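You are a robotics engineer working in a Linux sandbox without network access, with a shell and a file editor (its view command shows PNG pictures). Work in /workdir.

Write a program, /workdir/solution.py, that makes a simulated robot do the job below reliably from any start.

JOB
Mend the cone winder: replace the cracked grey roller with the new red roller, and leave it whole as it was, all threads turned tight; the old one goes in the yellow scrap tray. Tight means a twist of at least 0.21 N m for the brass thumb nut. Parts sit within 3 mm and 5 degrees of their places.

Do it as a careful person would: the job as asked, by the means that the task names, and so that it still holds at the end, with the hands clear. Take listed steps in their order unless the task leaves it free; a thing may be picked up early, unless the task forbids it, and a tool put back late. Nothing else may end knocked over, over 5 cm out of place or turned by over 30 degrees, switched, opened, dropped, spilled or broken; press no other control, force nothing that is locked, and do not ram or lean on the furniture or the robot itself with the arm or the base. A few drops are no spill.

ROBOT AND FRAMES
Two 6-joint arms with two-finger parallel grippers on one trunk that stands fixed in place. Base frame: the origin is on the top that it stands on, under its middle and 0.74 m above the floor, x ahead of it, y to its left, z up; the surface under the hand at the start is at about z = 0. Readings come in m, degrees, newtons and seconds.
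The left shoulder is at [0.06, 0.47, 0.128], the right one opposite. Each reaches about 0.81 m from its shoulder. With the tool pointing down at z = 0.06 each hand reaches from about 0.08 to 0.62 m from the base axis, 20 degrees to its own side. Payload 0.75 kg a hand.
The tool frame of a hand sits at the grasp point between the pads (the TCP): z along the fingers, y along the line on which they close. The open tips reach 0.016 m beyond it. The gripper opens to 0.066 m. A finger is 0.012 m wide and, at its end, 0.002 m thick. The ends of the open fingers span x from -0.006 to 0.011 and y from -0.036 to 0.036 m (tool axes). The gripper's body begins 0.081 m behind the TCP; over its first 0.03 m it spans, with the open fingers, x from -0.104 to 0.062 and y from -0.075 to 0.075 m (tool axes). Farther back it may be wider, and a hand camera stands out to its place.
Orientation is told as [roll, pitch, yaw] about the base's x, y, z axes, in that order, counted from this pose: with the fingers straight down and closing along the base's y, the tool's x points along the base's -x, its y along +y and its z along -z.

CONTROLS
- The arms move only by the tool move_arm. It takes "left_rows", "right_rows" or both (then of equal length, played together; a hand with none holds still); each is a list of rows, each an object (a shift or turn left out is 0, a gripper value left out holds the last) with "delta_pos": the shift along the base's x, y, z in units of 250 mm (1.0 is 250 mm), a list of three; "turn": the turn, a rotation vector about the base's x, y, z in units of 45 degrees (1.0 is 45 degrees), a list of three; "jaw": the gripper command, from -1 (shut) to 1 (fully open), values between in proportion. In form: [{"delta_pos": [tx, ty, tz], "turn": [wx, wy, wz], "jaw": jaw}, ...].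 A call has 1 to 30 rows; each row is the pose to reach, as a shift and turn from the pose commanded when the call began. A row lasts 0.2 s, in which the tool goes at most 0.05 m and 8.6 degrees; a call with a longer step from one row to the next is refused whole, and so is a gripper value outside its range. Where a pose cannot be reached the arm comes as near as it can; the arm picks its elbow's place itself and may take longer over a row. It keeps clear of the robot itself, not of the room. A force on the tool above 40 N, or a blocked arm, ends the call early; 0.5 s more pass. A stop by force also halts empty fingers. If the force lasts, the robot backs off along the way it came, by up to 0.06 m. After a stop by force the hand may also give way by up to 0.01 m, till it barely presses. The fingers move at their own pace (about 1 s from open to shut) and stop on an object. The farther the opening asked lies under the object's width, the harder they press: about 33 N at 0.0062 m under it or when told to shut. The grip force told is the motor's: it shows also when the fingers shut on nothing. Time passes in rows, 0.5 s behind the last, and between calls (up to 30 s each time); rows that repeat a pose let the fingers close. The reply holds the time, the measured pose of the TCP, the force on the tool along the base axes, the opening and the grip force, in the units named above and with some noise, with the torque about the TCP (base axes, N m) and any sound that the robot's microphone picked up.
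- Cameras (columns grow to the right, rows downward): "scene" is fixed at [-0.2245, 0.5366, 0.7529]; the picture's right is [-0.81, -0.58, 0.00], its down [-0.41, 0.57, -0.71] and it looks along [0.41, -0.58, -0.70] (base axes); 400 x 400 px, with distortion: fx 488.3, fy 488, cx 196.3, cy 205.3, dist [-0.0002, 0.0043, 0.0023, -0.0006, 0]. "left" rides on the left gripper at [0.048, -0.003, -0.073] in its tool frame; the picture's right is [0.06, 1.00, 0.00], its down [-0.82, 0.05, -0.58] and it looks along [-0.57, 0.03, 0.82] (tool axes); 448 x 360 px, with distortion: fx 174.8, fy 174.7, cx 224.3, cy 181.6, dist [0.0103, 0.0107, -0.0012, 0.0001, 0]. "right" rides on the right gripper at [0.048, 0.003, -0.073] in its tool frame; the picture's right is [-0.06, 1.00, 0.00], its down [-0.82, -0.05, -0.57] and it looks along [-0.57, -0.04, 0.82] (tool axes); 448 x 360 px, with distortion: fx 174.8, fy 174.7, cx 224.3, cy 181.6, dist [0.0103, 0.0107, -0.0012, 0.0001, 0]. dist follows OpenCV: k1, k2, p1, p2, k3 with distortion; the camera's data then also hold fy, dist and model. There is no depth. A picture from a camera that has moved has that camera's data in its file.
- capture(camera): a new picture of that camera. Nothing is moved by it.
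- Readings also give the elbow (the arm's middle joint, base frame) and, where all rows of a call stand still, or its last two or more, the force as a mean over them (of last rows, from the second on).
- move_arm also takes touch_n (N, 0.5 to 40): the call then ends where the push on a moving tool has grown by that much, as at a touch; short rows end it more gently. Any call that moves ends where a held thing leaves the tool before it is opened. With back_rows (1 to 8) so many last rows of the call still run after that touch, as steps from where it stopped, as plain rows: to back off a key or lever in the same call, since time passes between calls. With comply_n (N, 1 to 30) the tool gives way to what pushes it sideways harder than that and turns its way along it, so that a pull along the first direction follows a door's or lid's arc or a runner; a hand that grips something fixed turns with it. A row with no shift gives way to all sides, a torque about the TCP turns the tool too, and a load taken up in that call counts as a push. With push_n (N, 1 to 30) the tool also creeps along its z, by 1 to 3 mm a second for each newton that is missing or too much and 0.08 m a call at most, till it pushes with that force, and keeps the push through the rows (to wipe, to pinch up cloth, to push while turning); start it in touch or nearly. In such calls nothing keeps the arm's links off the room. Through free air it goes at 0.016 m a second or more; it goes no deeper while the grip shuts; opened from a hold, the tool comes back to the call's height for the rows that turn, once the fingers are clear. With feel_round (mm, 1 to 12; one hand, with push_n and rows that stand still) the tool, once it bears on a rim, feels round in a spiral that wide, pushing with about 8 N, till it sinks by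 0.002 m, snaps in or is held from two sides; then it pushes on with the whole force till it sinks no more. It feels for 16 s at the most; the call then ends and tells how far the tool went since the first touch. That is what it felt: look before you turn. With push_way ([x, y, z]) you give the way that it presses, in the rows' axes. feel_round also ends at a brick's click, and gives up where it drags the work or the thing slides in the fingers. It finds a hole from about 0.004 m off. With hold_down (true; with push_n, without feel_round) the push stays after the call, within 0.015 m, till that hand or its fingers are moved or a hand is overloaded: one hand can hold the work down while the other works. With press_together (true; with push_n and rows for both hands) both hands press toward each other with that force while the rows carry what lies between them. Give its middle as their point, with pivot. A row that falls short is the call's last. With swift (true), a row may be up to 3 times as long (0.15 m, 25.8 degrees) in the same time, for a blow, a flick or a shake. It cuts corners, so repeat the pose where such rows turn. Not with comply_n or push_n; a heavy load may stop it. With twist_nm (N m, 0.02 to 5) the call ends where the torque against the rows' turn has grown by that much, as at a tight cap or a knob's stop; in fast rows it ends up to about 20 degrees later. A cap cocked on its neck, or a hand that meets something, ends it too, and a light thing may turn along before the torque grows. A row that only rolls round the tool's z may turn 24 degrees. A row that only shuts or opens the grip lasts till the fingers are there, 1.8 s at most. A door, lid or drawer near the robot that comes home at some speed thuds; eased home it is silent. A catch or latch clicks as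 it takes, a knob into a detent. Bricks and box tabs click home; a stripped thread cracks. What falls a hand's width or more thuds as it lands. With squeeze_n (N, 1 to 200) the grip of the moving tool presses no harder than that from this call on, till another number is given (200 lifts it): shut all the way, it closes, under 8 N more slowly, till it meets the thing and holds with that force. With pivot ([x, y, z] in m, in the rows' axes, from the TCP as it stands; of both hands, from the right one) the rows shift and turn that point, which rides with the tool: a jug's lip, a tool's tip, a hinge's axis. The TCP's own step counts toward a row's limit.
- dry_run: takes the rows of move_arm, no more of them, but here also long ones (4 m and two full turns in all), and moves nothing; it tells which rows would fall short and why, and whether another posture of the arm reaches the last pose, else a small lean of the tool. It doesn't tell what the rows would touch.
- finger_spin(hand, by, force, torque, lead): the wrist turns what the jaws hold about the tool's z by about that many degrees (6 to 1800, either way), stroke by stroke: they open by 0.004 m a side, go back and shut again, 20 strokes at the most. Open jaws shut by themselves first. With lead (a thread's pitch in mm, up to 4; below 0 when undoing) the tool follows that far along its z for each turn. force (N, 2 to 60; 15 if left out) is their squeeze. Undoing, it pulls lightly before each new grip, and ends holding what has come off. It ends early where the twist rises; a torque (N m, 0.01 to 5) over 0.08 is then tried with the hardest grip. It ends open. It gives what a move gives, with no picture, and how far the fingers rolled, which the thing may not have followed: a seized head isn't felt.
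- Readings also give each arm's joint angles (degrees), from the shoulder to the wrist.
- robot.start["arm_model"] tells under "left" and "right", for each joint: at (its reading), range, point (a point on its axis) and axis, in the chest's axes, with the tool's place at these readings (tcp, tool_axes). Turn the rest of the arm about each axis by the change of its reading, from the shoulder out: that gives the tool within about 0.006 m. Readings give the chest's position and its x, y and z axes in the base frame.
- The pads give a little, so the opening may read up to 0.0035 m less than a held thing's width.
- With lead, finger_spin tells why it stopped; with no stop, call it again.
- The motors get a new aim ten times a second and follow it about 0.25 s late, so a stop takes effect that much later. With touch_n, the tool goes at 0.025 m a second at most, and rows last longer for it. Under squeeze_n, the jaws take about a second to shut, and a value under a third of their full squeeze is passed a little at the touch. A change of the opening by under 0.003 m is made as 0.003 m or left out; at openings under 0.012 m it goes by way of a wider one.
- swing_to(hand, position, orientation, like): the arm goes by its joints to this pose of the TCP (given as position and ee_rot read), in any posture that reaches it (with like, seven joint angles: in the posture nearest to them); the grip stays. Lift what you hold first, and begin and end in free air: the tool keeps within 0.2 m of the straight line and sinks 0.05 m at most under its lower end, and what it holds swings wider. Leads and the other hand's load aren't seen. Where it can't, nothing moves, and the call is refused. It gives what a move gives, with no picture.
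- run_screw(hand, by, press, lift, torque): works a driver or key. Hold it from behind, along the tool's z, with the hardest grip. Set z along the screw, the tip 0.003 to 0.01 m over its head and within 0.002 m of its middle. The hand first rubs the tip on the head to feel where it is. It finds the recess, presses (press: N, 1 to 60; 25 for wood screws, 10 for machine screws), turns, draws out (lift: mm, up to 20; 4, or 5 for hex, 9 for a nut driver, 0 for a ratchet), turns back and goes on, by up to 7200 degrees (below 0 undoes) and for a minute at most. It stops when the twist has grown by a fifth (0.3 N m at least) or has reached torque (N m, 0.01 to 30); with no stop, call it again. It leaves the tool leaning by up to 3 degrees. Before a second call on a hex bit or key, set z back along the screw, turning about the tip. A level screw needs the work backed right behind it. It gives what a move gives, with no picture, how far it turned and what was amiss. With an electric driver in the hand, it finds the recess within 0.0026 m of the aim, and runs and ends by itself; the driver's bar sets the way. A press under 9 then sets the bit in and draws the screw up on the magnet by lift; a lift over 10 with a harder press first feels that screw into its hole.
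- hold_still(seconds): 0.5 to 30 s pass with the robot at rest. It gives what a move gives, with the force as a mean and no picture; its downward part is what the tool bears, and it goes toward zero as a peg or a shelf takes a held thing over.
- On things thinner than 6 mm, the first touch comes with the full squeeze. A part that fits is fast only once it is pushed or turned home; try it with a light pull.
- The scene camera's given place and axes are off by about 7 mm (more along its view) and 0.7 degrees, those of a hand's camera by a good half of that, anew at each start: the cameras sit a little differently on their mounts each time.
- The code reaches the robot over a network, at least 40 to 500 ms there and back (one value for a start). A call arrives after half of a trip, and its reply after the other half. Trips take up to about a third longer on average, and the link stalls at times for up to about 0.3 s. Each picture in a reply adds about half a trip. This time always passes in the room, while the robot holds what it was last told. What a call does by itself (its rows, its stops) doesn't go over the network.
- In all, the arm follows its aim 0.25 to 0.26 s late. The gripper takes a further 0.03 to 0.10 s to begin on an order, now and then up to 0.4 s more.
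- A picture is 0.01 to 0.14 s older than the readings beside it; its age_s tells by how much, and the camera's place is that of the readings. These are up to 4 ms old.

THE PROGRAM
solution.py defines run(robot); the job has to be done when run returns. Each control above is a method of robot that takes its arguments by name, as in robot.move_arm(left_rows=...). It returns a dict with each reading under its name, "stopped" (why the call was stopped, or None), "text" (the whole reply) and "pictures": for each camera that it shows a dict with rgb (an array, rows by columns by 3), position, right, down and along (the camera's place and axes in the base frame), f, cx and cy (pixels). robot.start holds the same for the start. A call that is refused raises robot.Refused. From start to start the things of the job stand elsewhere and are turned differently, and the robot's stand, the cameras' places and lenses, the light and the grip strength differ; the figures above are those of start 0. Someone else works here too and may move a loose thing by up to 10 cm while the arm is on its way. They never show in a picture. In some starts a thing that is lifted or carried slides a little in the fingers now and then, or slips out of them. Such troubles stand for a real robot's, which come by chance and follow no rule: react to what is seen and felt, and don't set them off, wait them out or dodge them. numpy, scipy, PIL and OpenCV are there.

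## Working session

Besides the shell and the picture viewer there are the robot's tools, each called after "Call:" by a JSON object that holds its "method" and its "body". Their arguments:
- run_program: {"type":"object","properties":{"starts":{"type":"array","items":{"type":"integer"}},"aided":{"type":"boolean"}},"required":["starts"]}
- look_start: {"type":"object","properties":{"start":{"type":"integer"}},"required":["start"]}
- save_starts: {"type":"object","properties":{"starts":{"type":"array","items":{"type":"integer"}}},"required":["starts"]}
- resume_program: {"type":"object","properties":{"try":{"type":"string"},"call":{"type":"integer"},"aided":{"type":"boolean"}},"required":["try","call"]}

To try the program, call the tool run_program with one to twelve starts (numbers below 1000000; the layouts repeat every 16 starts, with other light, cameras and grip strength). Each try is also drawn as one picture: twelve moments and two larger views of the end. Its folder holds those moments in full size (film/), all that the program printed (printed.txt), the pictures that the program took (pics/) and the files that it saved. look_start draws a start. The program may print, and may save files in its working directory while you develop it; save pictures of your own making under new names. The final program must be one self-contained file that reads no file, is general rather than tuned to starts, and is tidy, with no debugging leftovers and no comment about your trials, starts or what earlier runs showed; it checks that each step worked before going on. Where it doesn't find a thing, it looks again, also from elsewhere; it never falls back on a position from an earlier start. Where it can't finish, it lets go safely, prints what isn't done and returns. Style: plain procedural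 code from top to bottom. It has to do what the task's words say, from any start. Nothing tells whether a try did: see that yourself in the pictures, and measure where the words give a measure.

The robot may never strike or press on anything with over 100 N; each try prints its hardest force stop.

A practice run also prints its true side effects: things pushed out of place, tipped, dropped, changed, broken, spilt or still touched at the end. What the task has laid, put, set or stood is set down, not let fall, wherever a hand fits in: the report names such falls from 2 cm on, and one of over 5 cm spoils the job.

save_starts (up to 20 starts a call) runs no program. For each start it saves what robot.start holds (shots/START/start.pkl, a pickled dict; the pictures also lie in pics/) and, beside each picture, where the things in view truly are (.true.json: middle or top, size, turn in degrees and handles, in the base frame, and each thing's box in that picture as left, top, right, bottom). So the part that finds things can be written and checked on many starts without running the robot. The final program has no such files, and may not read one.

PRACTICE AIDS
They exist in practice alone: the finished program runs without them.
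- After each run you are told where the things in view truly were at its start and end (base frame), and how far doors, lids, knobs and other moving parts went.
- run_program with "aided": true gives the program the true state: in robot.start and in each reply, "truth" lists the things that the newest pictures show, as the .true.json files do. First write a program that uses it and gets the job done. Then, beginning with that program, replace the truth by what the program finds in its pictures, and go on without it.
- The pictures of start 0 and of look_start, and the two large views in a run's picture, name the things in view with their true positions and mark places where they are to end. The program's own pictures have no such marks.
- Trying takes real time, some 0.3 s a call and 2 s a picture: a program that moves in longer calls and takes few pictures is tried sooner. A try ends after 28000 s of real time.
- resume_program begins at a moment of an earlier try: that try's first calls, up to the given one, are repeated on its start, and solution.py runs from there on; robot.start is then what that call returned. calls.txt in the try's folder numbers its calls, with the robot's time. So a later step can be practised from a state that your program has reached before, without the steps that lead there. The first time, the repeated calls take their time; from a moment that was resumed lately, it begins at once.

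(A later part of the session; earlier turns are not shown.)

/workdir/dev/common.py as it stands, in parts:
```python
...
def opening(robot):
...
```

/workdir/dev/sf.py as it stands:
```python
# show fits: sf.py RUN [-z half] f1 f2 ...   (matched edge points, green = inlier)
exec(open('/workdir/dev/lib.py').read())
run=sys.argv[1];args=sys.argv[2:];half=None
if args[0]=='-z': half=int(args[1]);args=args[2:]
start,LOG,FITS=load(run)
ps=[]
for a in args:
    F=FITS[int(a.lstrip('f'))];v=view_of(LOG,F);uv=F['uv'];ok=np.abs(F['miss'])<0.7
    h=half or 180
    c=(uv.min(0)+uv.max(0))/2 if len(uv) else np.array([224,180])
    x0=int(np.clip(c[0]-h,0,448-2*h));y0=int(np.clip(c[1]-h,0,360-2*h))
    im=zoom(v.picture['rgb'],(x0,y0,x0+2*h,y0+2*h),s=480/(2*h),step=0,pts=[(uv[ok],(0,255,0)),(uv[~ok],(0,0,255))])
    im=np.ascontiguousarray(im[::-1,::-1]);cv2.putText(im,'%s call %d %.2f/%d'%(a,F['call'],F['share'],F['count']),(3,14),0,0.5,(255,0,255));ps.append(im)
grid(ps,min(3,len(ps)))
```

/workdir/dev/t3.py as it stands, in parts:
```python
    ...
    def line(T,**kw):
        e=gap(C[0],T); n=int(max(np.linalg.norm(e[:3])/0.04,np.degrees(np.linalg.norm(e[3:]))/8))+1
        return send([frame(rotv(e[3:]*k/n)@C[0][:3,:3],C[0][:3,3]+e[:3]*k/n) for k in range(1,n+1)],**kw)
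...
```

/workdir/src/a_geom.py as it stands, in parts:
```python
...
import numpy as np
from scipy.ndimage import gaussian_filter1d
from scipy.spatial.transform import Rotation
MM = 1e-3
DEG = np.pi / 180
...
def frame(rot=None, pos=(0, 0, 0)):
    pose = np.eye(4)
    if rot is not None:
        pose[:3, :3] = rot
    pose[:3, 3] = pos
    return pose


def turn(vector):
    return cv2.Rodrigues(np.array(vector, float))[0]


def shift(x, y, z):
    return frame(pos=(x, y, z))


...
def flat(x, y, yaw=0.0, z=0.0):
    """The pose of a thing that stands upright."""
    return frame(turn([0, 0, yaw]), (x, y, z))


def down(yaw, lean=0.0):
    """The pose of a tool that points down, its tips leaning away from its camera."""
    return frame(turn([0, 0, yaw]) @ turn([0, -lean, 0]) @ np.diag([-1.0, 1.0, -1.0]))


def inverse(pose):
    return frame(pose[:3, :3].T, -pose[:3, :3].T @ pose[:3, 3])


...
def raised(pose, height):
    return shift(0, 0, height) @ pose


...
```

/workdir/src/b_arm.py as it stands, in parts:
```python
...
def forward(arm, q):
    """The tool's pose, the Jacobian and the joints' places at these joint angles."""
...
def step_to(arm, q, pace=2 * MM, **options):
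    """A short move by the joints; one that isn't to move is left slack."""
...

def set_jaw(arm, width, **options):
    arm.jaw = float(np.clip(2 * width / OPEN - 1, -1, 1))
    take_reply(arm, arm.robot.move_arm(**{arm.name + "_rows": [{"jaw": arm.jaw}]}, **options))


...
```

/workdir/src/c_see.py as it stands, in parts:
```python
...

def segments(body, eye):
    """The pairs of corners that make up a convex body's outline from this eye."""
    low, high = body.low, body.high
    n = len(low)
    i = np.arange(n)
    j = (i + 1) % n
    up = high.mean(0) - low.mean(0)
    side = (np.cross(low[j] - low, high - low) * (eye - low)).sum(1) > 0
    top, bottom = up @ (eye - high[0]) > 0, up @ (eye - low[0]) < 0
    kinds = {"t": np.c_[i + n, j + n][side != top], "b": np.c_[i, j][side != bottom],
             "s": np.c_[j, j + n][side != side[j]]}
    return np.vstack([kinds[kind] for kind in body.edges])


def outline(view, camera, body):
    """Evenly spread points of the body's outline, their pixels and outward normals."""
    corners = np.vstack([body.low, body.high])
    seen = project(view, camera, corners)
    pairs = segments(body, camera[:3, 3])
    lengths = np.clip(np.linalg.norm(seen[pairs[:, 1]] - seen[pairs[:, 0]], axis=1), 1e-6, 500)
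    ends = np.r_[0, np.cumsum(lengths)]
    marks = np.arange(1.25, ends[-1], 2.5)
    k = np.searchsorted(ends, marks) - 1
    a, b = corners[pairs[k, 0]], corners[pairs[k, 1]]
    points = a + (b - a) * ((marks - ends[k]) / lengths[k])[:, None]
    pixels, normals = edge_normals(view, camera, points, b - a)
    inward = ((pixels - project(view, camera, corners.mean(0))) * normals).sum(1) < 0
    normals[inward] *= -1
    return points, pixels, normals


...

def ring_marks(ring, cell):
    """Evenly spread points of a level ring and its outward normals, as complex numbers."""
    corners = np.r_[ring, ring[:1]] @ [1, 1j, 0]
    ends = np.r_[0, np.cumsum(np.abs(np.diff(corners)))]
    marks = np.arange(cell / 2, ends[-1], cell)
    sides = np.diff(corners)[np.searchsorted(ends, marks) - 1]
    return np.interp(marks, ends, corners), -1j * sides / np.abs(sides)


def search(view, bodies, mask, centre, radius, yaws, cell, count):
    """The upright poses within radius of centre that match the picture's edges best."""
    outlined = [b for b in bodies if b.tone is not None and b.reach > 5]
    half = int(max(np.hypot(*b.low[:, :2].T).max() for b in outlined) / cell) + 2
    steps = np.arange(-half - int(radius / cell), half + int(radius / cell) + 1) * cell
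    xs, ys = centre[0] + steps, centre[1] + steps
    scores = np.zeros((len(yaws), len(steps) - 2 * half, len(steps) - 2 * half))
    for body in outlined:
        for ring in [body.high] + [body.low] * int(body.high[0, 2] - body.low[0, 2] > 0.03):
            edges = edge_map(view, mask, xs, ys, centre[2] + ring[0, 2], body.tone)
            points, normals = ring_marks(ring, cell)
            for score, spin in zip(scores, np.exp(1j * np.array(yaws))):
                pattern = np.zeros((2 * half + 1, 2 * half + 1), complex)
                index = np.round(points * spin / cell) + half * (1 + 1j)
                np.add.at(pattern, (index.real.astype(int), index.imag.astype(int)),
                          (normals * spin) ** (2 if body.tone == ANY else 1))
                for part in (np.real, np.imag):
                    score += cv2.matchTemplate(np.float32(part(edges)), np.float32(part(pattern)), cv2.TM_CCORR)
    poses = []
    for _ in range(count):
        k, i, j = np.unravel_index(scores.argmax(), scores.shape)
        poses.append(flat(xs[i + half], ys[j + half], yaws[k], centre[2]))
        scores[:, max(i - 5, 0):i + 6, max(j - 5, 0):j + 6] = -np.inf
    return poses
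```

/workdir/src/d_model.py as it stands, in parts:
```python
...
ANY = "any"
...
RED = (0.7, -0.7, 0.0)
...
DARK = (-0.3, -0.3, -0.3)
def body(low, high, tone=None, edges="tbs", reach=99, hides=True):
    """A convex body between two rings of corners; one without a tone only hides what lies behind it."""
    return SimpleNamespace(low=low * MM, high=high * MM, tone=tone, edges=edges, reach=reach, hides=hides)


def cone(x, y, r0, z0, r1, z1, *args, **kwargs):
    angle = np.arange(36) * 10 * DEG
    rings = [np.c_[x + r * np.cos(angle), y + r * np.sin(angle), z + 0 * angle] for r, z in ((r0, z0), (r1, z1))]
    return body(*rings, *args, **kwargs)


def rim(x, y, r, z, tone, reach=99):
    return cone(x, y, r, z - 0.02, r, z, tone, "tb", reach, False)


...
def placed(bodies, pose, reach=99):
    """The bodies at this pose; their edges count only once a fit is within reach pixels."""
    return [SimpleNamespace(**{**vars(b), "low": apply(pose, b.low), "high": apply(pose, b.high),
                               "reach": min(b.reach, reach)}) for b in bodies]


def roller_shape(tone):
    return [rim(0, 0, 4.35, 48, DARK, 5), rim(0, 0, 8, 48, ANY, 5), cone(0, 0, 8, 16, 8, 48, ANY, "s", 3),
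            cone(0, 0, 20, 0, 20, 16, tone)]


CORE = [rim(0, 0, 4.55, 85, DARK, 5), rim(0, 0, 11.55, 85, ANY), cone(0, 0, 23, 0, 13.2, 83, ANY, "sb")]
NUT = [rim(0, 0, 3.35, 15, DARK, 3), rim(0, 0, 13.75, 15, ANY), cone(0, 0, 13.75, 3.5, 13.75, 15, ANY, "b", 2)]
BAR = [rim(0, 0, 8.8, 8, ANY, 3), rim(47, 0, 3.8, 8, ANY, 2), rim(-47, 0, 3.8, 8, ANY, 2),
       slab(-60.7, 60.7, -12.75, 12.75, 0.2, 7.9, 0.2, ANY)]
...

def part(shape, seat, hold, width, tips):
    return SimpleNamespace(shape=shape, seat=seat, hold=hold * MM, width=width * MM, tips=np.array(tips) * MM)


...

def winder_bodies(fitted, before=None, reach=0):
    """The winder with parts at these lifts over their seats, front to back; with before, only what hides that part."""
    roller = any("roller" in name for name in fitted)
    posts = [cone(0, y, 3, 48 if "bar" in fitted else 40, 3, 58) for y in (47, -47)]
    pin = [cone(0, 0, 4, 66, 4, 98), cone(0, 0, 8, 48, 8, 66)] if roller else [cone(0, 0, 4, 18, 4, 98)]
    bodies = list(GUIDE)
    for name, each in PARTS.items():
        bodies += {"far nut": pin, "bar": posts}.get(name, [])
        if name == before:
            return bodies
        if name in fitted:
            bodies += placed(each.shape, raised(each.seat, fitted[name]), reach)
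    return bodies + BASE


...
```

```bash
cd /workdir && cp -r src src_021 && python3 - <<'EOF'
import re
def sub(path, old, new, count=1):
    s=open(path).read()
    assert s.count(old)>=1, (path, old)
    if count==1: assert s.count(old)==1, (path, old, s.count(old))
    open(path,'w').write(s.replace(old,new))

# ---- arm
sub('src/b_arm.py','''def set_jaw(arm''','''def dip(arm, depth):
    """Lowers the tool a little by the shoulder alone, which keeps it best on its line."""
    q = arm.q.copy()
    q[1] -= depth / forward(arm, q)[1][2, 1]
    return step_to(arm, q)


def set_jaw(arm''')

# ---- seeing
sub('src/c_see.py','''def segments(body, eye):''','''def corners_of(*bodies):
    return np.vstack([ring for body in bodies for ring in (body.low, body.high)])


def footprint(body):
    """The corners of a body as seen from above, counter-clockwise."""
    return cv2.convexHull(np.float32(corners_of(body)[:, :2]))[:, 0].astype(float)


def segments(body, eye):''')
sub('src/c_see.py','corners = np.vstack([body.low, body.high])','corners = corners_of(body)')
sub('src/c_see.py','np.vstack([body.low, body.high])','corners_of(body)',2)
sub('src/c_see.py','''def ring_marks(ring, cell):''','''def level_rings(body):
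    """The level rings that stand for a body in a search."""
    if np.ptp(body.high[:, 2]) > MM:
        ring = footprint(body)
        return [np.c_[ring, np.full(len(ring), corners_of(body)[:, 2].mean())]]
    return [body.high, body.low] if body.high[0, 2] - body.low[0, 2] > 0.03 else [body.high]


def ring_marks(ring, cell):''')
sub('src/c_see.py','half = int(max(np.hypot(*b.low[:, :2].T).max() for b in outlined) / cell) + 2','half = int(np.hypot(*corners_of(*outlined)[:, :2].T).max() / cell) + 2')
sub('src/c_see.py','for ring in [body.high] + [body.low] * int(body.high[0, 2] - body.low[0, 2] > 0.03):','for ring in level_rings(body):')

# ---- model
s=open('src/d_model.py').read()
a=s.index('def part(shape'); b=s.index('def winder_bodies')
s=s[:a]+'''ROUND, BOTH_WAYS, ONE_WAY = 0.0, np.pi, 2 * np.pi  # the turn after which a thing looks the same again


def form(shape, hold, width, period=ROUND, aside=2.5):
    """A part as it rests: the height at which the pads take it, how far off the wrist's axis, and the opening."""
    return SimpleNamespace(shape=shape, hold=hold * MM, width=width * MM, period=period, aside=aside * MM)


def lying(shape, tilt, at, width):
    """The form of a part that has fallen toward x and is taken this far up its axis."""
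    tilted = placed(shape, frame(turn([0, tilt * DEG, 0])) @ shift(0, 0, -at * MM))
    height = -corners_of(*tilted)[:, 2].min()
    return form(placed(tilted, shift(0, 0, height)), height / MM + 3, width, ONE_WAY)


FORMS = {
    "core": form(CORE, 54, 34.7),
    "far nut": form(NUT, 14.5, 26.4, aside=0),
    "near nut": form(NUT, 14.5, 26.4, aside=0),
    "bar": form(BAR, 10.5, 25.2, BOTH_WAYS),
    "grey roller": form(roller_shape(ANY), 38, 15.0),
    "red roller": form(roller_shape(RED), 38, 15.0),
    "lying core": lying([cone(0, 0, 23, 0, 13, 85, ANY)], 96.7, 45, 36.5),
    "upturned nut": form(UPTURNED_NUT, 13, 26.4),
    "nut on its rim": lying([cone(0, 0, 13.2, 3.5, 13.2, 15, ANY), cone(0, 0, 7.5, 0, 7.5, 3.5, ANY, "bs", 3)], 90, 11, 26.4),
    "roller on its rim": lying(ROLLER_SIDE, 90, 10, 39),
    "lying roller": lying(ROLLER_SIDE, 110.6, 10, 39),
}


def part(seat, tips, falls):
    return SimpleNamespace(seat=seat, tips=np.array(tips) * MM, falls=falls)


# Each part: its foot's place on the winder (turned as the hand comes), the heights of the tips that it has to pass on
# its way down, and the forms that it may have after a fall.
PARTS = {
    "core": part(flat(0, 0, 180 * DEG, 0.056), [98, 66], ["lying core"]),
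    "far nut": part(flat(0, 0.047, 90 * DEG, 0.048), [58], ["upturned nut", "nut on its rim"]),
    "near nut": part(flat(0, -0.047, 90 * DEG, 0.048), [58], ["upturned nut", "nut on its rim"]),
    "bar": part(flat(0, 0, 90 * DEG, 0.040), [66, 58], []),
    "grey roller": part(flat(0, 0, 180 * DEG, 0.018), [98], ["roller on its rim", "lying roller"]),
    "red roller": part(flat(0, 0, 180 * DEG, 0.018), [98], ["roller on its rim", "lying roller"]),
}
PAD = (0, 0, 0.008)  # the middle of the pads' grip, in the tool's frame


def grip_on(name, lean=0.0):
    """The pose in the tool's frame in which a form is taken."""
    return inverse(shift(0, 0, FORMS[name].hold) @ down(0, lean) @ shift(-FORMS[name].aside, 0, -PAD[2]))


'''+s[b:]
s=s.replace("placed(each.shape, raised(each.seat","placed(FORMS[name].shape, raised(each.seat")
s=s.replace('''BAR = [rim''','''UPTURNED_NUT = [rim(0, 0, 3.35, 15, DARK, 3), rim(0, 0, 7.5, 15, ANY, 3), rim(0, 0, 13.75, 11.5, ANY),
                cone(0, 0, 13.75, 0, 13.75, 11.5, ANY, "b", 2)]
ROLLER_SIDE = [cone(0, 0, 20, 0, 20, 16, ANY), cone(0, 0, 8, 16, 8, 48, ANY, "ts")]
BAR = [rim''')
open('src/d_model.py','w').write(s)
sub('src/a_geom.py','from scipy.ndimage import gaussian_filter1d','from scipy.ndimage import gaussian_filter1d, zoom')
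EOF
grep -n "zoom" dev/lib.py dev/sf.py | head
```

```text
dev/lib.py:5:from zoom import zoom,grid
dev/sf.py:12:    im=zoom(v.picture['rgb'],(x0,y0,x0+2*h,y0+2*h),s=480/(2*h),step=0,pts=[(uv[ok],(0,255,0)),(uv[~ok],(0,0,255))])
```

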